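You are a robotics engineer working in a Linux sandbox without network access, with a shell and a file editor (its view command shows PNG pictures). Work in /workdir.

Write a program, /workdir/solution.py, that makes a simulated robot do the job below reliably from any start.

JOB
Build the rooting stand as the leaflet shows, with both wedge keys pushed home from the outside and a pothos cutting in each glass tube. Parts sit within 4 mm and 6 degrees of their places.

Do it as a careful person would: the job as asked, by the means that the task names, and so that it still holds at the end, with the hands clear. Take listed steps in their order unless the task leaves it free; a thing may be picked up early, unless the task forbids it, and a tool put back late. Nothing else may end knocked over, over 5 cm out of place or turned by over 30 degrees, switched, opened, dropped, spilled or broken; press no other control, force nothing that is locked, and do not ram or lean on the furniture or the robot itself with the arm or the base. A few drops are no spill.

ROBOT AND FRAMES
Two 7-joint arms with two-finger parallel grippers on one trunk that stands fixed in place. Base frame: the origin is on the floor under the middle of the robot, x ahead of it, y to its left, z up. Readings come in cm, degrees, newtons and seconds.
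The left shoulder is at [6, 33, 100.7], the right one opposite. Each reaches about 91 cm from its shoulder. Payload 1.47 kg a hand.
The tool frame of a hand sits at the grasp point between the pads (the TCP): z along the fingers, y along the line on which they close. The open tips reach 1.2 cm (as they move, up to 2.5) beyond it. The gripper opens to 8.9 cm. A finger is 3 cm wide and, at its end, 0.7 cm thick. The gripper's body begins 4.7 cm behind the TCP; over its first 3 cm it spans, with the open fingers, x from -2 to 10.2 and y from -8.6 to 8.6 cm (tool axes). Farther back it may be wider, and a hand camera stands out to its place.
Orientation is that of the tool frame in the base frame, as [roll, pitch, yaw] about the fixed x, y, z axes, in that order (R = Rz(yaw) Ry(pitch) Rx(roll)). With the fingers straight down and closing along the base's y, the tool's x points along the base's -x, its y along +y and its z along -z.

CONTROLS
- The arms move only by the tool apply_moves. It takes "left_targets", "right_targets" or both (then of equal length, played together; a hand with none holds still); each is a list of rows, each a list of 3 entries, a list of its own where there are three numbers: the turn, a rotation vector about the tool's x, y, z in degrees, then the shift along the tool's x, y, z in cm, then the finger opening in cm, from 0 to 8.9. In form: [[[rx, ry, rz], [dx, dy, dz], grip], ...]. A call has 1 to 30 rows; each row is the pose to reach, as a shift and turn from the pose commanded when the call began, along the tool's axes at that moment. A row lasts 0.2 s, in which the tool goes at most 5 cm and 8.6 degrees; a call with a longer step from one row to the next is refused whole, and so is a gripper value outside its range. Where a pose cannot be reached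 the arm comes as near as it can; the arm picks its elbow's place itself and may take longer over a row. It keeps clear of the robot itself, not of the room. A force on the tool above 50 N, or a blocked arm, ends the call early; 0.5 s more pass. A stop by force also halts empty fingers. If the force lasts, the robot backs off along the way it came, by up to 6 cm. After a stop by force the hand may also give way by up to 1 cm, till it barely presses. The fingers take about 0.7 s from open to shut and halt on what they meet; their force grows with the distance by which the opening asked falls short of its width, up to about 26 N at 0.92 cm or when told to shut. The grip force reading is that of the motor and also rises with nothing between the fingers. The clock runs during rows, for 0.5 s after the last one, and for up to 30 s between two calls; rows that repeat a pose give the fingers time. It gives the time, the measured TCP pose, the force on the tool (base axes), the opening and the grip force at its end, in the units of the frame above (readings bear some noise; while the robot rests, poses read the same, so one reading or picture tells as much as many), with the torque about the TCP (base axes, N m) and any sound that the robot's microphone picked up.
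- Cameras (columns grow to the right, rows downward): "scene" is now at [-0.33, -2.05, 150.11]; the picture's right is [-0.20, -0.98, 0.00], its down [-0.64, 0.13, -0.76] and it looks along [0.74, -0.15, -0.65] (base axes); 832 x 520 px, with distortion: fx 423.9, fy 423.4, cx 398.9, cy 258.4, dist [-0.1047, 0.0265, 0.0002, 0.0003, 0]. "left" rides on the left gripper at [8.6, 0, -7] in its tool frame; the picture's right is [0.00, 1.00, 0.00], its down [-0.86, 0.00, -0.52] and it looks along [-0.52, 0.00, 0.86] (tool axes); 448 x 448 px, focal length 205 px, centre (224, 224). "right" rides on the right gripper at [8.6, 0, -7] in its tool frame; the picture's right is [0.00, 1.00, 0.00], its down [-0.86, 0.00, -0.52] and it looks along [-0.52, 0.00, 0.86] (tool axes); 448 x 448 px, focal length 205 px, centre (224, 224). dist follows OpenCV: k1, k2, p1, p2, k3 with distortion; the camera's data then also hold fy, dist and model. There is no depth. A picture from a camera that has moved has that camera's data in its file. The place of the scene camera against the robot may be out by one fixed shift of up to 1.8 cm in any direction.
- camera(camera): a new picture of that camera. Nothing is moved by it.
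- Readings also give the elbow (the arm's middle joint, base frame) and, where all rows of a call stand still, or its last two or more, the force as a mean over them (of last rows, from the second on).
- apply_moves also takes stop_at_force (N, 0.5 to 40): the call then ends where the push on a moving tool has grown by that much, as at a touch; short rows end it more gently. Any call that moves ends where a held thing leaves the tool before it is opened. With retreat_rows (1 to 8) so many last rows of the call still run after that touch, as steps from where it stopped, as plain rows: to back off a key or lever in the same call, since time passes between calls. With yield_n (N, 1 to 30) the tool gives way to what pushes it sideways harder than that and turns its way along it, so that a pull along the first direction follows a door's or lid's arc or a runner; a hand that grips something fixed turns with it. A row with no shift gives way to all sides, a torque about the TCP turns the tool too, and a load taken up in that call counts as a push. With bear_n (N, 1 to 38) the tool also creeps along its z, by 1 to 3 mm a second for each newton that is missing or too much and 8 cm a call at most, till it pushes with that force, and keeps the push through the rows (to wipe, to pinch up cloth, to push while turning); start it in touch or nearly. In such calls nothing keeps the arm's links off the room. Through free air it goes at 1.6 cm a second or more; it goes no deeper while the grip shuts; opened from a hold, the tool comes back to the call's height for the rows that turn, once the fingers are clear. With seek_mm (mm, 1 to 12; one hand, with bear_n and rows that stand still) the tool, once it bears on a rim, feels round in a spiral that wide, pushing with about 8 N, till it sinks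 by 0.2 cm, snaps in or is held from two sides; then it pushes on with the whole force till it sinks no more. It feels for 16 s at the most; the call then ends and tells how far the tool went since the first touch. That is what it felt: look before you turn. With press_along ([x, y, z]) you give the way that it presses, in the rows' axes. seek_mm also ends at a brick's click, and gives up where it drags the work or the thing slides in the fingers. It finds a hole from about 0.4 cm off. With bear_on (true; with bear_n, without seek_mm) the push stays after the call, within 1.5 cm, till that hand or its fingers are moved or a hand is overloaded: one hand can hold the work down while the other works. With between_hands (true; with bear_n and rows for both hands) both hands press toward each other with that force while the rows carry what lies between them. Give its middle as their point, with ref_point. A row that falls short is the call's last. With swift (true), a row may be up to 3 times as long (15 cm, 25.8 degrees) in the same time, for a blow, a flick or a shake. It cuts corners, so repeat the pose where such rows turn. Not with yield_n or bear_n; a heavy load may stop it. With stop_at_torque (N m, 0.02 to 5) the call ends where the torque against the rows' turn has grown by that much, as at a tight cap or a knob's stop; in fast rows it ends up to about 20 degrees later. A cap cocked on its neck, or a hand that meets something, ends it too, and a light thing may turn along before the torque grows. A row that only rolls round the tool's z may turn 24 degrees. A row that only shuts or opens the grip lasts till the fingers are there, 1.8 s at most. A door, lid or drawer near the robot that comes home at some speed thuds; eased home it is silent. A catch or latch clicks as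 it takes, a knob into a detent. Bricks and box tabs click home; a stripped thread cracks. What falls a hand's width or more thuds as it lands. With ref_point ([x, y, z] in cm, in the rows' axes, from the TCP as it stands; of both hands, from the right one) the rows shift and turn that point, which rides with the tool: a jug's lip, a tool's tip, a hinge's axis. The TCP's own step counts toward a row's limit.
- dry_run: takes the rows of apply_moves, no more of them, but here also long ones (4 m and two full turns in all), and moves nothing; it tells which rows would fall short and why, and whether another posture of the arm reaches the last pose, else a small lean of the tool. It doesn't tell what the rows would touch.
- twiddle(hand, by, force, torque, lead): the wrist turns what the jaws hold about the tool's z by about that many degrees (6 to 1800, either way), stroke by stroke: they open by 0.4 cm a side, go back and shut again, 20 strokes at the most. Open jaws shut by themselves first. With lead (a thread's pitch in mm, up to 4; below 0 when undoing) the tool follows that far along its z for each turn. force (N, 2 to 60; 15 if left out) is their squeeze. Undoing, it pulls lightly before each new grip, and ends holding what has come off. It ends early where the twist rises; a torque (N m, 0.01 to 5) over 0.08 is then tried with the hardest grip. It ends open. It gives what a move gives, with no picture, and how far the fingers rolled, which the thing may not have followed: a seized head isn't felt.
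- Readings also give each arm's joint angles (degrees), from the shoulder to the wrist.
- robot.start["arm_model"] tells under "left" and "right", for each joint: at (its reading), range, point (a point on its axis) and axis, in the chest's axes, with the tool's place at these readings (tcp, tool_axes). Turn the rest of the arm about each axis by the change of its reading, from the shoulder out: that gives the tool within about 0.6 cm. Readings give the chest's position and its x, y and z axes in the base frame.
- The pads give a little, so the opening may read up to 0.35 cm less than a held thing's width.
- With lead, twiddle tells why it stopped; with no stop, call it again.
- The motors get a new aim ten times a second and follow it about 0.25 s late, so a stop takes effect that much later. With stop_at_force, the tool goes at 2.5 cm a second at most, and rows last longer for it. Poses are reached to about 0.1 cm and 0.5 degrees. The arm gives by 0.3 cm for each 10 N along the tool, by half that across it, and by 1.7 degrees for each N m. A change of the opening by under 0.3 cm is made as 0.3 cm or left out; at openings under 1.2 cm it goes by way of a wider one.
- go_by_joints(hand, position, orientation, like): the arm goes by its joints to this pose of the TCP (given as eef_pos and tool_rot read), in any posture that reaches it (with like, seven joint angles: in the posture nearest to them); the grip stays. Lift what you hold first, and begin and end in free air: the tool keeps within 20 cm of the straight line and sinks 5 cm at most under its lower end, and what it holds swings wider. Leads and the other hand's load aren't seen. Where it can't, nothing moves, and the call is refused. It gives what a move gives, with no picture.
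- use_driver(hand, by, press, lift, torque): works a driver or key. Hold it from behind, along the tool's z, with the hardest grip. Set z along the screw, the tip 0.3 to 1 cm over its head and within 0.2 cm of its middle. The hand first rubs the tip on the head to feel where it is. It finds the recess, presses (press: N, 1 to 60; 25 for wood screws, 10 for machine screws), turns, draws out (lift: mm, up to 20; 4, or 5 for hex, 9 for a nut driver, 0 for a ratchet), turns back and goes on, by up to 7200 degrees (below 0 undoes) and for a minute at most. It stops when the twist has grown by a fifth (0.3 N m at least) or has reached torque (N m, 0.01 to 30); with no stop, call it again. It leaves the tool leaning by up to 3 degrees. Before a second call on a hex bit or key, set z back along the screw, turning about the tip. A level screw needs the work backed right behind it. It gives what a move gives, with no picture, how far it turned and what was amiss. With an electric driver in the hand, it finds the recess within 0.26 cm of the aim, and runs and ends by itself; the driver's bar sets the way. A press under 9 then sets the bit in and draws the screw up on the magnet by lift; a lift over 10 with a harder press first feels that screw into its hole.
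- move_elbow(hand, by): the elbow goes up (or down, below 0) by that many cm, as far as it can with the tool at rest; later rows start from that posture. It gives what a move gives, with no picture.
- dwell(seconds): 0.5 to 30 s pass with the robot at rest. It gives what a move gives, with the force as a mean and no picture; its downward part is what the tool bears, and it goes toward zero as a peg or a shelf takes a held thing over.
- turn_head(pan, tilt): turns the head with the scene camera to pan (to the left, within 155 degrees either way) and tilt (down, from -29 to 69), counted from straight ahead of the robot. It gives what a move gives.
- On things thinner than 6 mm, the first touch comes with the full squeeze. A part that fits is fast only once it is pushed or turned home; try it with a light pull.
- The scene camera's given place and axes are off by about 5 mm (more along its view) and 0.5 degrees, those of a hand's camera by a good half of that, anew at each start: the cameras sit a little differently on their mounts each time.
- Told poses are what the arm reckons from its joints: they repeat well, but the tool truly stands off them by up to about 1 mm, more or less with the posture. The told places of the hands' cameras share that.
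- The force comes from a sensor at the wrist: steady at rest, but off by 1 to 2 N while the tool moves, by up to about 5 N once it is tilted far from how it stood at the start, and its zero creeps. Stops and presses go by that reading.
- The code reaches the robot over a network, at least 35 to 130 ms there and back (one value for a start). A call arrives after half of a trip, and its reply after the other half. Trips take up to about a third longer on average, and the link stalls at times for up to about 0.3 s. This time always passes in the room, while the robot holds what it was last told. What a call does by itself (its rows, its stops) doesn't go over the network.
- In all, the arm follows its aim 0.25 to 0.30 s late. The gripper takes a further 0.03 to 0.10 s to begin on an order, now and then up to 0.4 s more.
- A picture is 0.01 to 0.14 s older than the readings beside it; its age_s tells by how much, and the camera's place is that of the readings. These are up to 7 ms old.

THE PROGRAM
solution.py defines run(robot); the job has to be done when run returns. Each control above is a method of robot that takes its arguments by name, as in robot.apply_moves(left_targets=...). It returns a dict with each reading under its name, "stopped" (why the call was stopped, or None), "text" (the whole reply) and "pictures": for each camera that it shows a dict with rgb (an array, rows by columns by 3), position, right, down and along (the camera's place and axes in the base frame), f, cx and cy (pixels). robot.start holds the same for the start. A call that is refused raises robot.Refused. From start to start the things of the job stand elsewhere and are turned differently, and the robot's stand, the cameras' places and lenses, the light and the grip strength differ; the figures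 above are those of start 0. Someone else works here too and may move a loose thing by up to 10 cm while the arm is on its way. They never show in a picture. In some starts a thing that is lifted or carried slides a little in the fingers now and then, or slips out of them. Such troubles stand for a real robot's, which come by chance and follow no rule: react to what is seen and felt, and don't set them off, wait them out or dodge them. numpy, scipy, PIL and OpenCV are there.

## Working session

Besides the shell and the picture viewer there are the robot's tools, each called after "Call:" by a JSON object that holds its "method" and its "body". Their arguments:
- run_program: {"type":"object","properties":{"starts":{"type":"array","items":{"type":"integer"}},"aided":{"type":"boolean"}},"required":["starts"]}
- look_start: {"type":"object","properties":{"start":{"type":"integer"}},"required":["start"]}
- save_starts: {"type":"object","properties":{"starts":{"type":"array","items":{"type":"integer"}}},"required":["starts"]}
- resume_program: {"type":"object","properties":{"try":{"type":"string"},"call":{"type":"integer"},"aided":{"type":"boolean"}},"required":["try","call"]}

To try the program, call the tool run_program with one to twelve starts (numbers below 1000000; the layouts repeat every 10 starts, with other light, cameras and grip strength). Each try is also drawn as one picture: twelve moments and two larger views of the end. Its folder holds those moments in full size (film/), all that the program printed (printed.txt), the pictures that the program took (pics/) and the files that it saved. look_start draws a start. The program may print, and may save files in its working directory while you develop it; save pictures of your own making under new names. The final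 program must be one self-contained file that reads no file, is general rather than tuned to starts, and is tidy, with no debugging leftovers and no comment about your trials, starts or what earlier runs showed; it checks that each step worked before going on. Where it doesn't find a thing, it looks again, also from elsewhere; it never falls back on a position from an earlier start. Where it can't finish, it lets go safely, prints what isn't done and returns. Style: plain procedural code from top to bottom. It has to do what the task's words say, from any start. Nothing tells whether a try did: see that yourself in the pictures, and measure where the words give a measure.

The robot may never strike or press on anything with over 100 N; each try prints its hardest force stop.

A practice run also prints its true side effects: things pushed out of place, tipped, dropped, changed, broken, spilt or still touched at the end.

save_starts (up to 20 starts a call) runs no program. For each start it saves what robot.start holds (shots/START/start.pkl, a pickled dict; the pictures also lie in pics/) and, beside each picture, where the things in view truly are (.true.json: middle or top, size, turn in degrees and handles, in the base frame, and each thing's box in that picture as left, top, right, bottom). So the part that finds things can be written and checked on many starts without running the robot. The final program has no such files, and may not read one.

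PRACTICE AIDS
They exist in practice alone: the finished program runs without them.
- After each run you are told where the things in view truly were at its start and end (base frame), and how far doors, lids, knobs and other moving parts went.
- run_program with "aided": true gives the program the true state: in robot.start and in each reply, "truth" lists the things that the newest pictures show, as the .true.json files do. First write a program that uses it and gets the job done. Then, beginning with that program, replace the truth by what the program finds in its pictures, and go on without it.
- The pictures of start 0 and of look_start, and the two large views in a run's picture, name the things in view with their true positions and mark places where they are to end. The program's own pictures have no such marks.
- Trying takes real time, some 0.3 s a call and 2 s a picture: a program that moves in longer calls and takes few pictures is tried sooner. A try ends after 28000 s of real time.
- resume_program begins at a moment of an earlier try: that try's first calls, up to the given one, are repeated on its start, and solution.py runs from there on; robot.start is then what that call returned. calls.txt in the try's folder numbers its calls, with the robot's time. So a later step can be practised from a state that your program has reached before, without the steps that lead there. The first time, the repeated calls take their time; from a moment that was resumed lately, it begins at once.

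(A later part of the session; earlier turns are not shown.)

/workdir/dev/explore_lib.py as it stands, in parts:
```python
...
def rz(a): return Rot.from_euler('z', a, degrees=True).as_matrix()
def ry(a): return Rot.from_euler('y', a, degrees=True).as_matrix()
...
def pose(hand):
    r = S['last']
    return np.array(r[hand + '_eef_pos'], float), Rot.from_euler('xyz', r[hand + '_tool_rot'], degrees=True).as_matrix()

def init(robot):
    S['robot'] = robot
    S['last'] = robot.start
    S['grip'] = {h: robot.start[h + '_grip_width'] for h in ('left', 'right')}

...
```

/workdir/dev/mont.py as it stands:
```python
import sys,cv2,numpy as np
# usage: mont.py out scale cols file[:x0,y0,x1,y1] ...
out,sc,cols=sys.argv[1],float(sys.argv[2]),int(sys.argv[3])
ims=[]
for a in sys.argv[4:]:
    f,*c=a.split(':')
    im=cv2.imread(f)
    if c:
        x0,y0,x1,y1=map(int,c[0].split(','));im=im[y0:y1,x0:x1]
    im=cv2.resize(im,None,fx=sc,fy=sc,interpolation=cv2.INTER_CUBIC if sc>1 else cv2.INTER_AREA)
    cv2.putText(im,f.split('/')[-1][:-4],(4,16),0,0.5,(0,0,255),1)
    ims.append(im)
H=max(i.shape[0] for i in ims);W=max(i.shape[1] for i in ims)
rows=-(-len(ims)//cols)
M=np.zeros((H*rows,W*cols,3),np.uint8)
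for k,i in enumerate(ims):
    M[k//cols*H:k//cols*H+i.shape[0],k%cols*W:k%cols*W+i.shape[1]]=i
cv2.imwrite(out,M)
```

```bash
cd /workdir/runs/004_start10; grep -E "^T" printed.txt | cut -c1-110; grep -A16 "grip right 4.5" printed.txt | head -17 | cut -c1-190; cd /workdir; R=runs/004_start10; python3 dev/mont.py view/a.png 1.2 3 $R/x_tubes_top.png $R/x_cut_top.png $R/x_tube_held2.png $R/x_tube_side.png $R/x_cut_held.png  $R/x_up_side.png
```

```text
T dwell 11.7 [0.01 0.   0.  ] [ 0.  -0.   0.3] [0.0, 0.1, -0.1]
T dwell 12.9 [ 0.02 -0.03 -0.01] [ 0.08 -0.01  0.36] [0.1, -0.1, -0.3]
T zero 13.7 [ 0.02 -0.03 -0.01] [ 0.  -0.   0.3] [0.1, -0.1, -0.2]
T zero 14.6 [ 0.01 -0.03 -0.01] [ 0.08 -0.01  0.36] [0.0, -0.1, -0.2]
T zero 15.5 [ 0.01 -0.03 -0.01] [ 0.08 -0.01  0.36] [0.0, -0.1, -0.2]
T fix 16.4 [ 0.01 -0.03  0.  ] [-0.  -0.  -0.2] [0.1, -0.1, -0.1]
T fix 17.3 [0.01 0.11 0.02] [-0.  -0.  -0.2] [0.0, 0.0, -0.3]
T fix 18.2 [0.   0.01 0.  ] [ 0.08 -0.01 -0.14] [0.1, -0.4, -0.2]
T fix 19.1 [ 0.   -0.08  0.  ] [ 0.08 -0.01  0.36] [0.1, -0.2, -0.3]
T fix 20.0 [-0.02 -0.05  0.03] [-0.49  0.04 -0.24] [0.3, 0.0, -0.2]
T y+.02 20.9 [0.01 0.01 0.  ] [-0.41  0.04 -0.19] [0.1, -0.2, -0.2]
T y+.02 21.8 [0.01 0.01 0.  ] [-0.41  0.04 -0.19] [0.0, 0.0, -0.2]
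T y+.02 22.6 [0.   0.12 0.02] [-0.49  0.04 -0.24] [0.0, -0.2, -0.3]
T y+.02 23.5 [0.   0.11 0.01] [-0.41  0.04 -0.19] [-0.2, -0.2, -0.2]
T y+.02 24.4 [0.   0.11 0.01] [-0.41  0.04 -0.19] [0.0, -0.2, -0.2]
T y+.02 25.3 [0.   0.11 0.01] [-0.41  0.04 -0.19] [0.0, -0.1, -0.3]
T y-.02 26.2 [0.   0.11 0.01] [-0.41  0.04 -0.19] [-0.1, -0.1, -0.1]
T y-.02 27.1 [0.   0.11 0.01] [-0.41  0.04 -0.19] [0.1, -0.1, -0.3]
T y-.02 28.0 [0.   0.11 0.01] [-0.41  0.04 -0.19] [0.0, -0.1, -0.3]
T y-.02 28.9 [0.   0.11 0.01] [-0.41  0.04 -0.19] [0.1, 0.0, -0.1]
T y-.02 29.8 [ 0.01  0.   -0.01] [-0.41  0.04 -0.19] [-0.1, -0.1, -0.3]
T y-.02 30.6 [ 0.02  0.01 -0.01] [-0.41  0.04 -0.19] [-0.1, -0.2, -0.3]
T z-.5 31.5 [-0.06  0.01 -0.53] [-0.41  0.04 -0.19] [-0.1, -0.5, -0.4]
T z-.5 32.4 [ 0.03  0.04 -0.97] [-0.41  0.04 -0.19] [-0.3, -0.1, -0.1]
T z-.5 33.3 [-0.08 -0.01 -1.51] [-0.49  0.04 -0.24] [0.0, -0.1, -0.1]
T z-.5 34.1 [-0.06  0.   -2.07] [-0.41  0.04 -0.19] [-0.1, 0.0, 0.0]
T z+.5 35.0 [-0.07  0.01 -1.49] [-0.49  0.04 -0.24] [-0.1, 0.0, -0.4]
T z+.5 35.9 [-0.08  0.04 -1.05] [-0.41  0.04 -0.19] [-0.2, 0.1, -0.2]
T z+.5 36.8 [-0.05 -0.01 -0.46] [-0.49  0.04 -0.24] [-0.2, 0.1, -0.5]
T z+.5 37.7 [-0.07  0.   -0.01] [-0.49  0.04 -0.24] [-0.1, -0.2, -0.2]
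T x+5 38.6 [ 3.93 -0.12  0.11] [-0.49  0.04 -0.24] [0.2, -0.5, 0.2]
T dwell 39.8 [3.98 0.02 0.01] [-0.41  0.04 -0.19] [0.1, -0.1, -0.3]
T x-5 40.9 [-0.07 -0.08  0.01] [-0.5  -0.06 -0.24] [0.3, -0.5, 0.1]
T dwell 42.1 [-0.07  0.01 -0.01] [-0.41  0.04 -0.19] [0.0, -0.1, -0.2]
T x+5 43.8 [3.94 0.02 0.13] [-0.41  0.04 -0.19] [0.0, -0.3, -0.4]
T dwell 44.9 [3.94 0.01 0.12] [-0.41  0.04 -0.19] [-0.1, -0.3, -0.4]
T x-5 46.6 [-0.02  0.13 -0.01] [-0.41  0.04 -0.19] [0.0, -0.1, -0.1]
T dwell 47.8 [-0.02  0.11  0.  ] [-0.41  0.04 -0.19] [-0.2, -0.1, -0.1]
59.1 grip right 4.5 4.49 0.0 [-0.6, 0.3, 0.0] None
63.4 move right [ 52.6  -14.83  88.2 ] err [0.06 0.03 0.03] [-0.21 -0.04  0.39] F [-0.6, 0.3, 0.1] w 4.49 [5.7, 3.2, 10.8, 135.5, -125.3, 6.0, 129.2] None []
65.4 grip right 2.0 2.6 21.5 [-0.6, 0.4, 0.2] None
66.6 move right [ 52.6  -14.83  93.  ] err [-0.02 -0.11 -0.01] [-0.14 -0.02 -0.14] F [-0.5, -0.3, -1.0] w 2.6 [4.6, -4.5, 9.2, 139.8, -96.8, 2.4, 100.0] None []
68.0 move right [ 52.6  -14.83 104.  ] err [-0.05  0.04  0.01] [-0.21 -0.04 -0.11] F [-0.5, 0.4, -0.8] w 2.6 [26.6, -19.5, -6.2, 142.9, -38.7, 15.0, 43.9] None []
ik [ 33.   7.  -0. 114. -44.  24.  59.] 0.0 [ 13. -28. 129.]
70.4 joints right [ 60   0 104] err [ 0.01 -0.09 -0.01] [28.8, 6.6, 4.6, 113.6, -45.9, 23.8, 59.8] None
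ik [ 16.  11.   0. 111.  62.  48.  81.] 0.0 [ 16.  30. 129.]
73.8 joints left [ 60.03   5.05 100.53] err [-0.02  0.1   0.01] [16.9, 10.5, -0.6, 111.0, 62.7, 47.4, 81.0] None
ik [ 19.  16.   0. 110.  67.  44.  76.] 0.0 [ 18.  29. 127.]
75.9 joints left [60.54  3.14 96.23] err [0.   0.05 0.05] [17.9, 15.7, 1.1, 110.6, 67.2, 43.2, 76.3] None
ik [ 20. -20.   0. 144. -33.  13.  39.] 0.0 [  1. -35. 130.]
78.5 joints right [ 52.6  -14.83 104.  ] err [0.02 0.06 0.09] [19.5, -19.5, 1.0, 143.4, -31.0, 13.6, 38.0] None
80.7 move right [ 52.6  -14.83  93.  ] err [-0.02 -0.13 -0.09] [-0.03 -0.21 -0.17] F [-0.7, 0.5, -0.6] w 2.6 [-20.2, -5.0, 33.5, 139.1, -99.2, 0.5, 103.4] None []
83.3 move right [ 52.6  -14.83  88.2 ] err [0.04 0.01 0.02] [-0.03 -0.21 -0.17] F [-0.4, 0.6, 0.9] w 2.6 [-17.7, 3.5, 34.4, 136.2, -123.5, 7.6, 127.2] None []
85.2 grip right 4.5 4.49 0.1 [-0.6, 0.3, 0.0] None
86.6 move right [ 51.  -15.1  97. ] err [0.04 0.07 0.02] [-0.12  0.28 -0.17] F [-0.9, 0.3, 0.3] w 4.49 [0.2, -15.1, 15.9, 149.2, -52.0, 1.5, 58.9] None []
```

View /workdir/view/a.png

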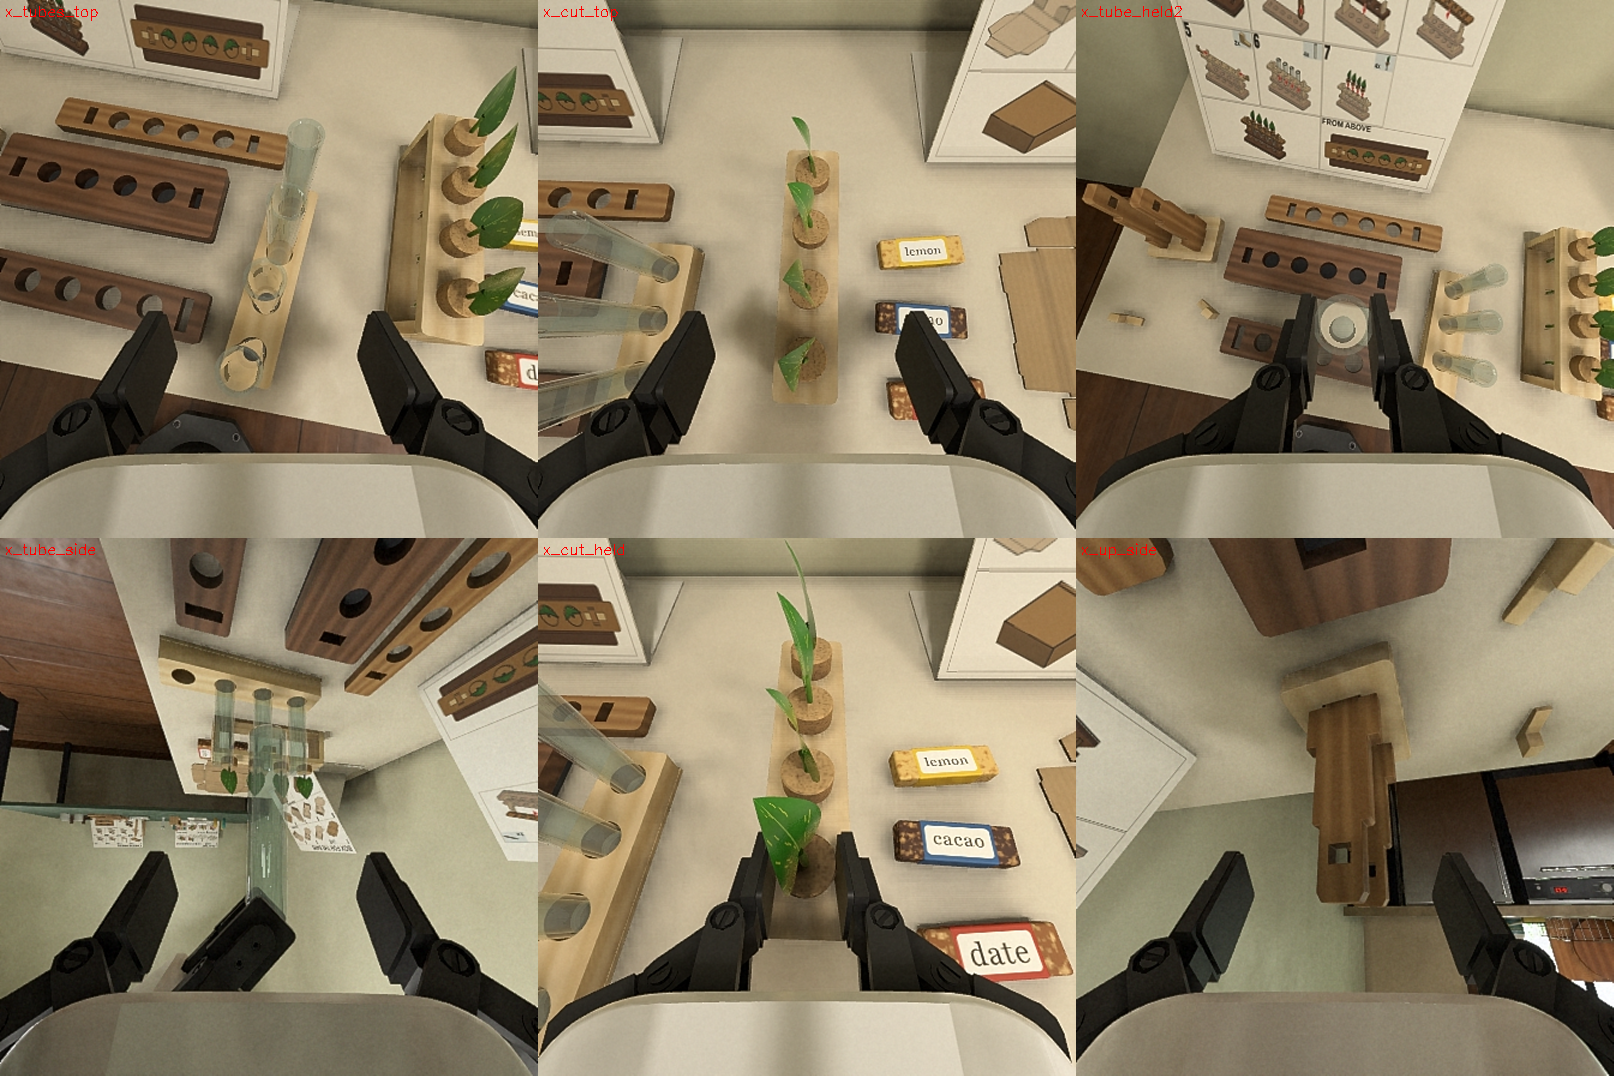

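```bash
cd /workdir; cat > dev/rect.py <<'EOF'
import pickle,numpy as np,cv2
def load(run): return {l['name']:l for l in pickle.load(open(f'/workdir/runs/{run}/log.pkl','rb'))}
def proj(p,X):
    d=X-p['position'];z=d@p['along']
    return np.stack([p['cx']+p['f']*(d@p['right'])/z,p['cy']+p['f']*(d@p['down'])/z],-1)
def rect(p,o,u,v,ur,vr,s=60,off=0.0,grid=True):
    U,V=np.meshgrid(np.arange(ur[0],ur[1],1/s),np.arange(vr[1],vr[0],-1/s))
    X=np.array(o)+U[...,None]*np.array(u)+V[...,None]*np.array(v)
    m=(proj(p,X)+off).astype(np.float32)
    im=cv2.remap(np.ascontiguousarray(p['rgb'][:,:,::-1]),m[...,0],m[...,1],cv2.INTER_CUBIC)
    im=(255*(im/255.)**0.7).astype(np.uint8)
    if grid:
        for a in range(int(np.ceil(ur[0])),int(ur[1])+1):
            for b in range(int(np.ceil(vr[0])),int(vr[1])+1):
                cv2.circle(im,(int(round((a-ur[0])*s)),int(round((vr[1]-b)*s))),1,(255,0,0),-1)
            cv2.putText(im,str(a),(int((a-ur[0])*s)-4,12),0,.4,(0,0,255))
        for b in range(int(np.ceil(vr[0])),int(vr[1])+1): cv2.putText(im,str(b),(0,int((vr[1]-b)*s)+4),0,.4,(0,0,255))
    return im
def d(a): return np.array([np.cos(np.radians(a)),np.sin(np.radians(a)),0])
Z=np.array([0,0,1.])
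EOF
python3 - <<'EOF'
import sys;sys.path.insert(0,'/workdir/dev')
from rect import *
A=load('003_start10');B=load('004_start10')
ims=[]
ims.append(rect(B['up_side']['pic'],np.array([72,26.5,74.3])+0.6*d(-85),d(5),Z,(-3.5,3.5),(-0.7,15.7),55))
ims.append(rect(A['up_side2']['pic'],np.array([63,9.4,92.1]),d(0),Z,(-3.5,3.5),(-0.7,15.7),55))
ims.append(rect(B['tube_side2']['pic'],np.array([61.3,.25,90.4]),d(10),Z,(-2.5,2.5),(-0.7,15.7),55))
k=rect(B['key_side']['pic'],np.array([56.2,34,74]),d(-92),Z,(-3,3),(-1,3.1),55)
k2=rect(A['key_side']['pic'],np.array([59.3,9.4,96]),d(0),Z,(-3,3),(-1,3.1),55)
k3=rect(A['key_pre']['pic'],np.array([56.8,34,75]),d(-92),d(-2),(-3,3),(-2,2.1),55)
k4=rect(A['keys']['pic'],np.array([60.5,22.4,76.4]),d(62),d(152),(-3,3),(-2,2.1),55)
K=np.vstack([k,k2,k3,k4]); H=ims[0].shape[0]
ims.append(np.pad(K,((0,max(0,H-K.shape[0])),(0,0),(0,0)))[:H])
cv2.imwrite('/workdir/view/a.png',np.hstack(ims))
EOF
```

```text
(no output)
```

View /workdir/view/a.png

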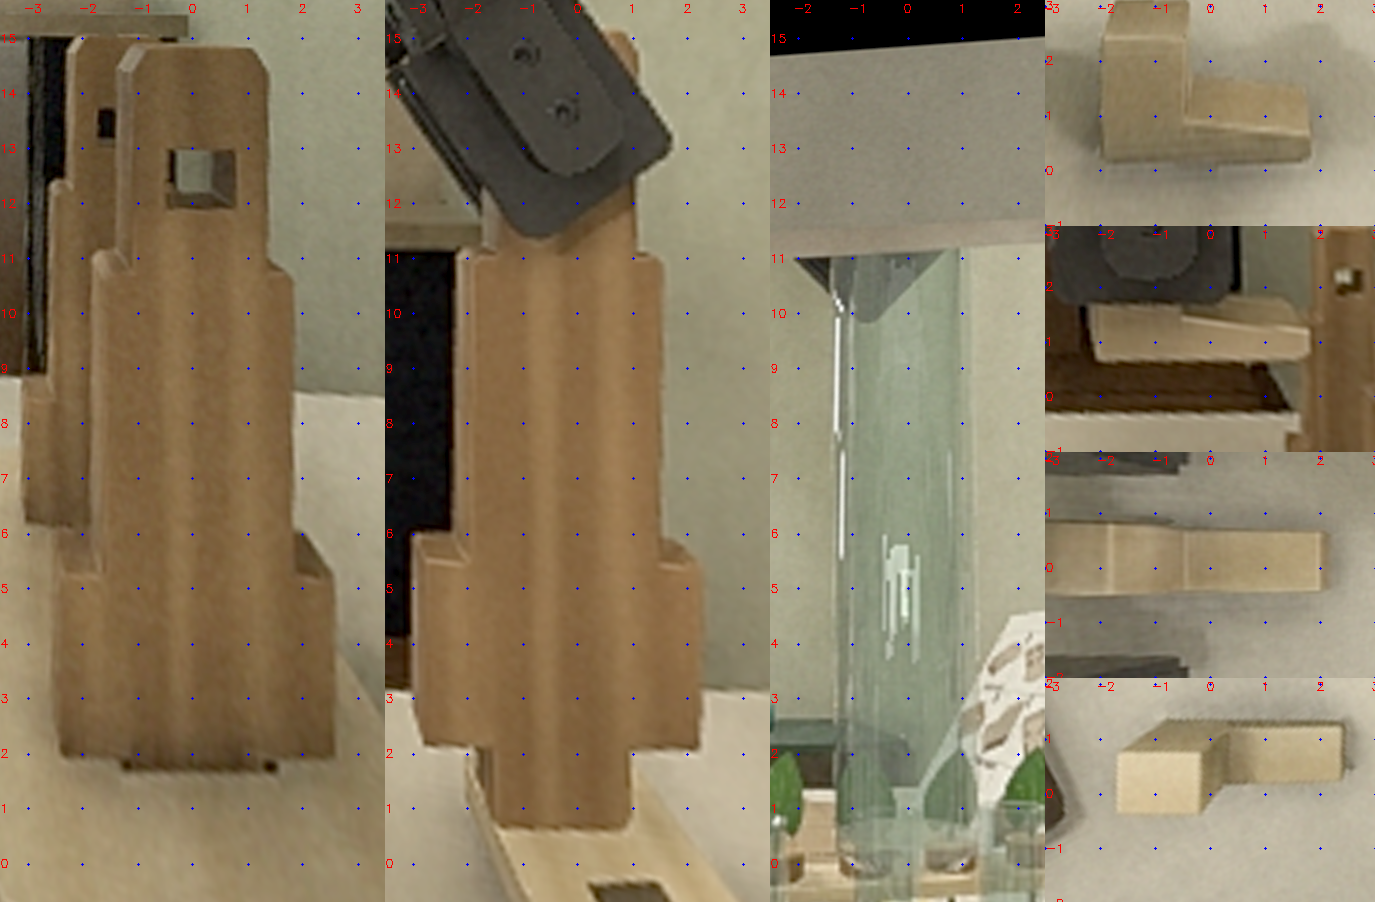

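```bash
mkdir -p /workdir/src; cd /workdir
cat > src/a_base.py <<'EOF'
"""Builds the rooting stand: uprights, two rails, wedge keys, glass tubes and cuttings.

Lengths are in cm and angles in degrees. Poses are 4 x 4 matrices in the base frame.
"""
import cv2
import numpy as np
from scipy.optimize import least_squares
from scipy.spatial.transform import Rotation

UP = np.array([0.0, 0.0, 1.0])
HANDS = ("left", "right")
FULL_OPEN = 8.9

S = {}          # the robot, its last readings and what has been learnt about the cameras
THINGS = {}     # name -> shape, pose, and the hand that holds it (its pose is then in the tool frame)


class Trouble(Exception):
    """A step did not go as planned."""


# ---------------------------------------------------------------- poses

def turn(vector):
    return cv2.Rodrigues(np.radians(np.asarray(vector, float)))[0]


def turn_of(R):
    return Rotation.from_matrix(R).as_rotvec(degrees=True)


def frame(p=(0, 0, 0), R=None):
    T = np.eye(4)
    T[:3, 3] = p
    if R is not None:
        T[:3, :3] = R
    return T


def flat(x, y, z, yaw):
    return frame((x, y, z), turn((0, 0, yaw)))


def inverse(T):
    return frame(-T[:3, :3].T @ T[:3, 3], T[:3, :3].T)


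def apply(T, points):
    return np.asarray(points, float) @ T[:3, :3].T + T[:3, 3]


def shifted(T, by):
    return frame(T[:3, 3] + by, T[:3, :3])


def nudged(T, step, about=(0, 0, 0)):
    """T after a shift and a turn (six numbers) in its own axes, round a point of its own."""
    R, about = turn(step[3:]), np.asarray(about, float)
    return T @ frame(step[:3] + about - R @ about, R)


def unit(v):
    v = np.asarray(v, float)
    return v / (np.linalg.norm(v, axis=-1, keepdims=True) + 1e-12)


def wrap(angle, period=360.0):
    return (angle + period / 2) % period - period / 2


def heading(v):
    return float(np.degrees(np.arctan2(v[1], v[0])))


def angle_between(a, b):
    return float(np.degrees(np.arccos(np.clip(unit(a) @ unit(b), -1, 1))))


def tool_axes(azimuth, tilt):
    """Fingers down, then swung out towards the azimuth by the tilt, with the camera on the upper side."""
    return turn((0, 0, azimuth)) @ turn((0, -tilt, 0)) @ np.diag([1.0, -1.0, -1.0])

EOF
cat > src/b_shapes.py <<'EOF'

# ---------------------------------------------------------------- shapes
# Every shape is a set of prisms. Points along their edges are what is matched to the pictures.

CELL = 0.04


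def rectangle(half_x, half_y, x=0.0, y=0.0):
    return np.array([(-half_x, -half_y), (half_x, -half_y), (half_x, half_y), (-half_x, half_y)]) + (x, y)


def circle(radius, x=0.0, y=0.0):
    a = np.linspace(0, 2 * np.pi, 24, endpoint=False)
    return radius * np.c_[np.cos(a), np.sin(a)] + (x, y)


def ring_samples(ring, spacing, corner):
    """Points on a closed line with its direction there; lines of many corners are circles."""
    after, before = np.roll(ring, -1, 0), np.roll(ring, 1, 0)
    if len(ring) >= 24:
        return ring, unit(after - before)
    points, ways = [], []
    for a, b in zip(ring, after):
        length = np.linalg.norm(b - a)
        margin = min(corner, 0.35 * length) / length
        count = max(2, round(length / spacing))
        points += [a + (b - a) * t for t in np.linspace(margin, 1 - margin, count)]
        ways += [unit(b - a)] * count
    return np.array(points), np.array(ways)


def prism(outline, holes, z0, z1, axes=np.eye(3), spacing=0.45, corner=0.25, ribs=False, blind=False):
    """An outline (anticlockwise) with holes, drawn out from z0 to z1 along the last of the axes."""
    rows = []
    for ring, inner in [(np.asarray(outline, float), False)] + [(h[::-1], True) for h in holes]:
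        points, ways = ring_samples(ring, spacing * (0.7 if inner else 1), 0.22 if inner else corner)
        for z, face in ((z1, UP), (z0, -UP))[:1 if inner and blind else 2]:
            rows += [np.r_[p, z, w, 0, face, w[1], -w[0], 0] for p, w in zip(points, ways)]
        if ribs:
            for a, b, c in zip(np.roll(ring, 1, 0), ring, np.roll(ring, -1, 0)):
                u, v = unit(b - a), unit(c - b)
                if u[0] * v[1] - u[1] * v[0] > 0.5:
                    rows += [np.r_[b, z, UP, u[1], -u[0], 0, v[1], -v[0], 0]
                             for z in np.linspace(z0, z1, 7)[1:-1]]
    low, high = np.min(outline, 0), np.max(outline, 0)
    mask = np.zeros(np.ceil((high - low) / CELL).astype(int)[::-1] + 1, np.uint8)
    for ring, value in [(outline, 1)] + [(h, 0) for h in holes]:
        cv2.fillPoly(mask, [np.round((ring - low) / CELL).astype(np.int32)], value)
    return dict(edges=np.array(rows).reshape(-1, 4, 3) @ axes.T, axes=axes, mask=mask,
                low=np.r_[low, z0], high=np.r_[high, z1])


def shape(*prisms, **more):
    corners = np.vstack([np.array([p["low"], p["high"]]) @ p["axes"].T for p in prisms])
    return dict(prisms=prisms, edges=np.vstack([p["edges"] for p in prisms]),
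                low=corners.min(0), high=corners.max(0), **more)


def mirrored(half):
    return np.array(half + [(-a, b) for a, b in half[::-1]])

EOF
cat > src/c_vision.py <<'EOF'

# ---------------------------------------------------------------- pictures

def make_view(camera, picture, readings):
    """A picture with the told place of its camera and the state of both hands."""
    axes = np.c_[picture["right"], picture["down"], picture["along"]]
    u, _, v = np.linalg.svd(axes)
    return dict(camera=camera, image=picture["rgb"].astype(np.float32), told=frame(picture["position"], u @ v),
                f=np.array([picture["f"], picture.get("fy", picture["f"])]),
                centre=np.array([picture["cx"], picture["cy"]]) + PIXEL_SHIFT, dist=picture.get("dist"),
                tool={h: tool_pose(h, readings) for h in HANDS},
                width={h: readings[h + "_grip_width"] for h in HANDS}, wobble=np.zeros(6))


def tool_pose(hand, readings=None):
    readings = readings or S["last"]
    R = Rotation.from_euler("xyz", readings[hand + "_tool_rot"], degrees=True).as_matrix()
    return frame(readings[hand + "_eef_pos"], R)


def camera_pose(view):
    return nudged(view["told"], S["mount"][view["camera"]] + view["wobble"])


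def to_pixels(view, local):
    xy = local[..., :2] / np.maximum(local[..., 2:], 0.5)
    if view["dist"] is not None:
        r2 = np.minimum((xy ** 2).sum(-1, keepdims=True), 2.5)
        xy = xy * (1 + view["dist"][0] * r2 + view["dist"][1] * r2 ** 2)
    return xy * view["f"] + view["centre"]


def project(view, points):
    return to_pixels(view, apply(inverse(camera_pose(view)), points))


def sample(image, pixels, outside=0.0):
    grid = pixels.astype(np.float32).reshape(len(pixels), -1, 2)
    values = cv2.remap(image, grid, None, cv2.INTER_LINEAR, borderValue=outside)
    return values.reshape(pixels.shape[:-1] + image.shape[2:])


def pose_in(view, thing):
    """The pose of a thing in the base frame at the time of a picture."""
    if thing["hand"] is None:
        return thing["T"]
    if thing["hand"] == view["camera"]:
        return nudged(view["told"], view["wobble"]) @ inverse(HAND_CAMERA) @ thing["T"]
    return view["tool"][thing["hand"]] @ thing["T"]


def blocked(solid, T, points, eye):
    """Which of the points a prism with pose T hides from the eye."""
    into = inverse(T @ frame(R=solid["axes"]))
    start = apply(into, points)
    way = apply(into, eye) - start + 1e-9
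    a, b = (solid["low"] - start) / way, (solid["high"] - start) / way
    near, far = np.maximum(np.minimum(a, b).max(1), 0), np.minimum(np.maximum(a, b).min(1), 1)
    hit = near < far
    if hit.any() and solid["mask"] is not None:
        t = near[hit, None] + (far - near)[hit, None] * np.linspace(0.01, 0.99, 16)
        cell = np.round((start[hit, None, :2] + t[..., None] * way[hit, None, :2] - solid["low"][:2]) / CELL)
        cell = np.clip(cell.astype(int), 0, np.array(solid["mask"].shape[::-1]) - 1)
        hit[hit] = solid["mask"][cell[..., 1], cell[..., 0]].any(1)
    return hit


def tip_reach(width):
    """How far the finger tips reach beyond the TCP at an opening."""
    return float(np.interp(width, (0, 1.5, 3, 4.5, 6, 7.5, 8.9), (2.5, 2.53, 2.48, 2.35, 2.1, 1.72, 1.2)))


def hand_boxes(width, grow=0.0):
    """Boxes (low, high) round the fingers, their links and the gripper's body, in the tool frame."""
    tip, half = tip_reach(width), width / 2
    sides = [((-1.6, half, tip - 1.2), (1.6, half + 0.75, tip)),
             ((-1.6, half, tip - 4.2), (1.6, half + 1.15, tip - 1.2)),
             ((-1.6, half + 0.3, tip - 6.0), (1.6, half + 2.4, tip - 3.4)),
             ((-1.6, half + 0.3, -8.5), (1.6, half + 4.2, tip - 5.2))]
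    boxes = sides + [((a[0], -b[1], a[2]), (b[0], -a[1], b[2])) for a, b in sides]
    boxes += [((-3.2, -5.6, -16), (3.2, 5.6, -7.3)), ((-6.5, -2.5, -17), (-3, 2.5, -9.5))]
    return [(np.array(a) - grow, np.array(b) + grow) for a, b in boxes]


def hidden_by_hands(view, points, pixels, grow=0.12):
    height, width = view["image"].shape[:2]
    hidden = (pixels < 4).any(1) | (pixels > (width - 5, height - 5)).any(1)
    if view["camera"] in HANDS:
        hidden |= pixels[:, 1] > 372 + 55 * np.clip((abs(pixels[:, 0] - 224) - 130) / 94, 0, 1) ** 2
    eye = camera_pose(view)[:3, 3]
    for hand in HANDS:
        for low, high in hand_boxes(view["width"][hand], grow):
            hidden |= blocked(dict(low=low, high=high, axes=np.eye(3), mask=None), view["tool"][hand], points, eye)
    return hidden


def visible_edges(view, thing, others):
    """The edge points of a thing (place, direction, in its own frame) that should show in a picture."""
    T, camera = pose_in(view, thing), camera_pose(view)
    point, way, face_a, face_b = thing["shape"]["edges"].transpose(1, 0, 2)
    sight = unit(apply(inverse(T), camera[:3, 3]) - point)
    a, b = (face_a * sight).sum(1), (face_b * sight).sum(1)
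    outline = (a > 0) != (b > 0)
    keep = (outline | (np.minimum(a, b) > 0.3)) & (abs((way * sight).sum(1)) < 0.95)
    world = apply(T, point + 0.06 * (face_a + face_b))
    local = apply(inverse(camera), world)
    keep &= local[:, 2] > 2
    keep &= ~hidden_by_hands(view, world, to_pixels(view, local), thing.get("grow", 0.12))
    for other in [thing] + [o for o in others if o is not thing]:
        for solid in other["shape"]["prisms"]:
            keep[keep] = ~blocked(solid, pose_in(view, other), world[keep], camera[:3, 3])
    return point[keep], way[keep], np.where(outline[keep], 1.0, 0.5)


def edge_geometry(view, thing, point, way):
    """Pixels of edge points, the edges' normals there, and how far each moves along its normal per cm."""
    M = inverse(camera_pose(view)) @ pose_in(view, thing)
    local = apply(M, point)
    pixel = to_pixels(view, local)
    along = unit(to_pixels(view, apply(M, point + 0.01 * way)) - pixel)
    normal = np.c_[-along[:, 1], along[:, 0]]
    slope = np.stack([((to_pixels(view, local + 0.01 * e) - pixel) * normal).sum(1) * 100 for e in np.eye(3)], 1)
    return M, local, pixel, normal, slope


def nearest_edges(view, pixel, normal, reach):
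    """For each pixel, how far along its normal the picture's edge lies, and how strong that edge is."""
    s = np.arange(-reach - 2.5, reach + 2.51, 0.5)
    along = np.c_[normal[:, 1], -normal[:, 0]]
    line = pixel[:, None] + s[:, None] * normal[:, None]
    profile = sum(sample(view["image"], line + k * along[:, None]) for k in (-1, 0, 1)) / 3
    rise = (profile[:, 4:] - profile[:, :-4] + 1.5 * (profile[:, 3:-1] - profile[:, 1:-3])) / 3.5
    strength = np.sqrt((rise ** 2).sum(2) / 3 + 2 * rise.var(2))
    left, middle, right = strength[:, :-2], strength[:, 1:-1], strength[:, 2:]
    s = s[3:-3]
    merit = np.where((middle >= left) & (middle > right), np.sqrt(middle) * np.exp(-(s / reach) ** 2), 0)
    best, rows = merit.argmax(1), np.arange(len(pixel))
    left, middle, right = left[rows, best], middle[rows, best], right[rows, best]
    offset = s[best] + 0.25 * np.clip((left - right) / (left - 2 * middle + right - 1e-6), -1, 1)
    contrast = 100 * middle / (profile[rows, best + 3].mean(1) + 40)
    return offset, np.where(merit[rows, best] > 0, contrast, 0)


def lever(slope, arm):
    """Change of pixel distances with a shift (cm) and a turn (degrees), for points at the given arms."""
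    return np.c_[slope, np.radians(np.cross(arm, slope))]


def fit(views, things, reaches=(3, 2, 1.5, 1.5), mounts=False):
    """Moves the things, within their slack, till their edges lie on the edges in the pictures.

    With mounts, the cameras' places on their mounts are found as well. Each thing gets a "match":
    the share of its edge points that lie on an edge in the pictures.
    """
    cameras = sorted({v["camera"] for v in views})
    start = [t["T"].copy() for t in things]
    slack = [t["slack"] for t in things] + [WOBBLE * (len(views) > 1) for _ in views]
    slack += [MOUNT_SLACK[c == "scene"] * mounts for c in cameras]
    slack = np.concatenate(slack) + 1e-5
    x = np.concatenate([np.zeros(6 * (len(things) + len(views)))] + [S["mount"][c] * mounts for c in cameras])
    others = things + [t for t in THINGS.values() if t["name"] not in [u["name"] for u in things]]
    for view in views:
        view["wobble"] = np.zeros(6)
    seen = {}
    for round_, reach in enumerate(reaches):
        rows, offsets, weights, owner = [], [], [], []
        for j, view in enumerate(views):
            for i, thing in enumerate(things):
                if round_ in (0, 2):
                    seen[i, j] = visible_edges(view, thing, others)
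                point, way, trust = seen[i, j]
                if len(point) < 3:
                    continue
                M, local, pixel, normal, slope = edge_geometry(view, thing, point, way)
                offset, contrast = nearest_edges(view, pixel, normal, reach)
                J = np.zeros((len(point), len(x) // 6, 6))
                J[:, i] = lever(slope @ M[:3, :3], point - thing.get("pivot", 0))
                J[:, len(things) + j] = -lever(slope, local) * (thing["hand"] != view["camera"])
                J[:, len(things) + len(views) + cameras.index(view["camera"])] = -lever(slope, local)
                rows.append(J.reshape(len(point), -1))
                offsets.append(offset)
                weights.append(trust * np.clip((contrast - 1.5) / 4, 0, 1))
                owner.append(np.full(len(point), i))
        if not rows:
            for thing in things:
                thing["match"], thing["count"] = 0.0, 0
            return
        J, offset, weight, owner = np.vstack(rows), *map(np.concatenate, (offsets, weights, owner))
        step = np.zeros(len(x))
        for scale in reach * np.array([0.8, 0.5, 0.3, 0.25]):
            w = weight / (1 + ((offset - J @ step) / scale) ** 2) ** 2 / EDGE_NOISE ** 2
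            H = J.T @ (J * w[:, None]) + np.diag(slack ** -2.0)
            step = np.linalg.solve(H, J.T @ (w * offset) - x / slack ** 2)
        x += step
        blocks = x.reshape(-1, 6)
        for i, thing in enumerate(things):
            thing["T"] = nudged(start[i], blocks[i], thing.get("pivot", (0, 0, 0)))
        for j, view in enumerate(views):
            view["wobble"] = blocks[len(things) + j].copy()
        for k, camera in enumerate(cameras * mounts):
            S["mount"][camera] = blocks[len(things) + len(views) + k].copy()
    good = (abs(offset - J @ step) < 0.7) & (weight > 0.1)
    spread = np.sqrt(np.diag(np.linalg.inv(H))).reshape(-1, 6)
    for i, thing in enumerate(things):
        thing["count"] = int((owner == i).sum())
        thing["match"] = float(good[owner == i].sum() / max(thing["count"], 1))
        thing["spread"] = spread[i]

EOF
cat > dev/dev0.py <<'EOF'
import pickle, sys
for f in ('a_base','b_shapes','c_vision'):
    exec(open(f'/workdir/src/{f}.py').read())
PIXEL_SHIFT=-0.5
EDGE_NOISE=0.5
WOBBLE=np.array([.04,.04,.04,.05,.05,.05])
MOUNT_SLACK=[np.array([.25,.25,.25,.3,.3,.3]),np.array([1.2,1.2,1.2,.5,.5,.5])]
S['mount']={c:np.zeros(6) for c in ('left','right','scene')}
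_a=np.radians(31.2)
HAND_CAMERA=frame((8.6,0,-7),np.c_[(0,1,0),(-np.cos(_a),0,-np.sin(_a)),(-np.sin(_a),0,np.cos(_a))])
def draw(view,things,scale=2,others=None):
    im=cv2.resize(view['image'].astype(np.uint8)[:,:,::-1],None,fx=scale,fy=scale,interpolation=cv2.INTER_CUBIC)
    for t in things:
        p,w,tr=visible_edges(view,t,things if others is None else others)
        if len(p)==0: continue
        M,l,px,n,sl=edge_geometry(view,t,p,w)
        o,c=nearest_edges(view,px,n,1.5)
        for q,oo,cc in zip(px,o,c):
            cv2.circle(im,tuple(np.round(((q+.5)*scale-.5)*16).astype(int)),12,(0,255,0) if abs(oo)<.7 and cc>2 else (0,0,255),-1,cv2.LINE_AA,4)
    return im
EOF
python3 - <<'EOF'
exec(open('/workdir/dev/dev0.py').read())
Ts=[]
for s in range(20):
    d=pickle.load(open(f'/workdir/shots/{s}/start.pkl','rb'))
    for h in HANDS:
        v=make_view(h,d['pictures'][h],d); T=inverse(v['tool'][h])@v['told']; Ts.append(np.r_[T[:3,3],turn_of(HAND_CAMERA[:3,:3].T@T[:3,:3])])
print(np.mean(Ts,0).round(3),np.std(Ts,0).round(3))
EOF
```

```text
[ 8.621  0.012 -7.009  0.068  0.017 -0.011] [0.041 0.074 0.042 0.059 0.048 0.054]
```

```bash
cd /workdir; python3 - <<'EOF'
exec(open('/workdir/dev/dev0.py').read())
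np.set_printoptions(suppress=True,linewidth=150)
for run in ('003_start10','004_start10'):
  for h in HANDS:
    Ts=[]
    for l in pickle.load(open(f'runs/{run}/log.pkl','rb')):
        if l['cam']==h:
            v=make_view(h,l['pic'],l['read']); T=inverse(v['tool'][h])@v['told']; Ts.append(np.r_[T[:3,3],turn_of(HAND_CAMERA[:3,:3].T@T[:3,:3])])
    print(run,h,len(Ts),np.median(Ts,0).round(3),np.std(Ts,0).round(3))
    if run[2]=='4' and h=='left': print(np.round(Ts,2))
for s in (0,10,1,11):
    d=pickle.load(open(f'/workdir/shots/{s}/start.pkl','rb'))
    for h in HANDS:
        v=make_view(h,d['pictures'][h],d); T=inverse(v['tool'][h])@v['told']; print(s,h,np.r_[T[:3,3],turn_of(HAND_CAMERA[:3,:3].T@T[:3,:3])].round(2))
EOF
```

```text
003_start10 left 17 [ 8.616 -0.09  -6.97  -0.013 -0.038  0.028] [0.037 0.055 0.061 0.034 0.06  0.063]
003_start10 right 13 [ 8.666 -0.017 -6.878  0.077  0.022  0.086] [0.013 0.015 0.016 0.044 0.039 0.021]
004_start10 left 6 [ 8.7    0.054 -7.031  0.104 -0.066 -0.037] [0.061 0.03  0.051 0.043 0.052 0.073]
[[ 8.7   0.05 -7.04  0.1  -0.13 -0.04]
 [ 8.73  0.02 -7.02  0.2  -0.09 -0.09]
 [ 8.7   0.07 -7.06  0.06 -0.11 -0.03]
 [ 8.71  0.06 -7.04  0.14 -0.03 -0.05]
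 [ 8.56 -0.   -6.91  0.1   0.03  0.08]
 [ 8.6   0.09 -6.96  0.11 -0.04  0.11]]
004_start10 right 8 [ 8.693 -0.096 -7.017 -0.037 -0.023  0.074] [0.031 0.058 0.045 0.066 0.018 0.036]
0 left [ 8.59  0.08 -6.93  0.08  0.03 -0.03]
0 right [ 8.61  0.08 -7.06  0.05 -0.02 -0.02]
10 left [ 8.6   0.11 -6.94  0.1  -0.03  0.04]
10 right [ 8.58  0.12 -7.02  0.15 -0.01  0.07]
1 left [ 8.62 -0.08 -6.97  0.06  0.04  0.01]
1 right [ 8.61 -0.04 -7.07  0.04 -0.01  0.02]
11 left [ 8.64  0.07 -7.    0.03  0.1   0.09]
11 right [ 8.65  0.06 -7.05  0.07  0.1   0.07]
```

```bash
cd /workdir; cat >> dev/dev0.py <<'EOF'
np.set_printoptions(suppress=True,linewidth=170,precision=3)
SIDEWAYS=np.array([[0,0,1.],[1,0,0],[0,1,0]])   # outline in y,z ; drawn along x
LENGTHWAYS=np.array([[1.,0,0],[0,0,-1],[0,1,0]])   # outline in x,z ; drawn along -y
def board(L,W,z0,z1,sx,sw,sl,pitch,r,blind=False):
    holes=[circle(r,k*pitch) for k in (-1.5,-.5,.5,1.5)]+[rectangle(sw/2,sl/2,k*sx) for k in (-1,1)]
    return shape(prism(rectangle(L/2,W/2),holes,z0,z1,spacing=0.6,corner=0.6,blind=blind))
def upright(t,a,z1,b,z2,c,z3,d,H,hw,h0,h1):
    out=mirrored([(a,0),(a,z1),(b,z1),(b,z2),(c,z2),(c,z3),(d,z3),(d,H-.35),(d-.3,H)])
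    return shape(prism(out,[rectangle(hw,(h1-h0)/2,0,(h0+h1)/2)],-t/2,t/2,SIDEWAYS,ribs=True))
def key(w,L,hl,H,t0,t1):
    out=np.array([(-L/2,0),(L/2,0),(L/2,H),(L/2-hl,H),(L/2-hl,t0),(-L/2,t1)])
    return shape(prism(out,[],-w/2,w/2,LENGTHWAYS,spacing=.25,corner=.2,ribs=True))
def thing(name,sh,T,slack,hand=None,**k): return dict(name=name,shape=sh,T=T,slack=np.array(slack,float),hand=hand,**k)
def views_of(run,names=None,cam=None):
    out=[]
    for l in pickle.load(open(f'/workdir/runs/{run}/log.pkl','rb')):
        if (names is None or l['name'] in names) and (cam is None or l['cam']==cam):
            v=make_view(l['cam'],l['pic'],l['read']); v['name']=l['name']; v['truth']=l.get('truth'); out.append(v)
    return out
def show(t):
    T=t['T']; return '%s p %s yaw %.2f lean %s match %.2f n %d'%(t['name'],T[:3,3].round(2),heading(T[:3,0]),np.degrees(T[:2,2]).round(2),t.get('match',-1),t.get('count',-1))
EOF
python3 - <<'EOF'
exec(open('/workdir/dev/dev0.py').read())
import time
FL=[1,1,.02,.1,.1,5]
for mode in ('told','tool'):
    V=views_of('003_start10',['all','base_l','base_c','long_l','long_c','wide_c','keys','up_top','up_pre'])+views_of('002_start10',['top_all','top_wide','top_up','front_up','keys'])+views_of('004_start10',['tube_side','tube_side2','cut_side','cut_side2'])
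    if mode=='tool':
        for v in V: v['told']=v['tool']['left']@HAND_CAMERA
    S['mount']['left']=np.zeros(6)
    TH=[thing('base',board(28,9.2,0,2.4,11,1.3,2.6,4.75,1.4,True),flat(70,6.4,74,-91),FL),
    thing('wide',board(27,5.6,0,1.3,11,1.3,3.6,4.75,1.4),flat(56.8,4.7,74,-92),FL),
    thing('long',board(31.2,4.6,0,1.3,11,1.3,2.6,4.75,1.4),flat(79.6,1.4,74,-92),FL)]
    t0=time.time()
    fit(V,TH,(6,5,4,3,3,2),True); fit(V,TH,(2,2,1.5,1.5),True)
    print(mode,time.time()-t0,S['mount']['left'])
    for t in TH: print(show(t))
    for v in V: print(v['name'],v['wobble'])
    if mode=='told': cv2.imwrite('view/a.png',np.hstack([draw(V[2],TH),draw(V[4],TH)]))
EOF
```

```text
told 0.9140164852142334 [ 0.126 -0.065 -0.306  0.031 -0.247 -0.233]
base p [69.99  6.46 74.  ] yaw -91.03 lean [ 0.06 -0.04] match 0.80 n 2587
wide p [56.84  4.85 74.05] yaw -92.22 lean [0.12 0.38] match 0.77 n 2251
long p [79.58  1.52 74.01] yaw -91.82 lean [-0.14  0.27] match 0.90 n 3406
all [ 0.004 -0.009 -0.011  0.009  0.012  0.019]
base_l [ 0.054  0.011  0.013 -0.001  0.02   0.015]
base_c [-0.002  0.024  0.005  0.001  0.016  0.   ]
long_l [ 0.019  0.012  0.047 -0.006 -0.03   0.062]
long_c [-0.035 -0.004  0.075  0.004 -0.024  0.015]
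wide_c [ 0.009  0.012 -0.002 -0.004  0.009 -0.025]
keys [-0.069  0.001  0.006 -0.02  -0.028 -0.045]
up_top [ 0.019 -0.009 -0.011  0.015  0.016  0.013]
up_pre [ 0.034 -0.027 -0.002  0.029  0.001  0.01 ]
top_all [-0.03   0.016 -0.02  -0.037 -0.038  0.005]
top_wide [-0.019 -0.012  0.016  0.007  0.011 -0.026]
top_up [-0.009 -0.008  0.005  0.001 -0.017 -0.003]
front_up [-0.022  0.023 -0.03   0.024  0.005 -0.052]
keys [ 0.026  0.012 -0.032 -0.007  0.    -0.029]
tube_side [ 0.013 -0.006 -0.021  0.013  0.002  0.022]
tube_side2 [ 0.     0.001 -0.043  0.007  0.002  0.014]
cut_side [ 0.004 -0.008 -0.037  0.012  0.015  0.002]
cut_side2 [ 0.007 -0.032  0.033 -0.046  0.021 -0.005]
tool 0.922292947769165 [ 0.127 -0.094 -0.287  0.1   -0.265 -0.231]
base p [70.01  6.34 74.02] yaw -91.00 lean [-0.02  0.01] match 0.80 n 2591
wide p [56.86  4.71 74.05] yaw -92.18 lean [0.08 0.43] match 0.76 n 2261
long p [79.6   1.4  74.05] yaw -91.75 lean [-0.19  0.28] match 0.90 n 3417
all [ 0.009  0.002 -0.019  0.003  0.023  0.019]
base_l [-0.076 -0.009  0.035  0.    -0.042 -0.033]
base_c [ 0.02   0.011 -0.031  0.004  0.03   0.006]
long_l [ 0.031  0.005  0.07  -0.003 -0.021  0.066]
long_c [ 0.05  -0.005  0.043 -0.001  0.015  0.043]
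wide_c [-0.013  0.003 -0.002  0.007 -0.006 -0.06 ]
keys [ 0.04  -0.018 -0.039 -0.012  0.033 -0.033]
up_top [-0.032  0.051  0.055 -0.035 -0.063  0.048]
up_pre [ 0.029 -0.009 -0.015  0.016  0.006  0.023]
top_all [ 0.004  0.008  0.025 -0.023  0.011  0.013]
top_wide [-0.03   0.04   0.055 -0.01   0.014 -0.035]
top_up [-0.024  0.061 -0.063 -0.052 -0.048 -0.021]
front_up [-0.007  0.005 -0.011  0.054  0.035 -0.041]
keys [ 0.02  -0.029 -0.012  0.021  0.002 -0.007]
tube_side [ 0.    -0.009 -0.016  0.013 -0.02   0.027]
tube_side2 [-0.027 -0.055 -0.054  0.047 -0.013 -0.02 ]
cut_side [ 0.016  0.005 -0.036  0.     0.007  0.027]
cut_side2 [-0.007 -0.059  0.008 -0.026  0.028 -0.027]
```

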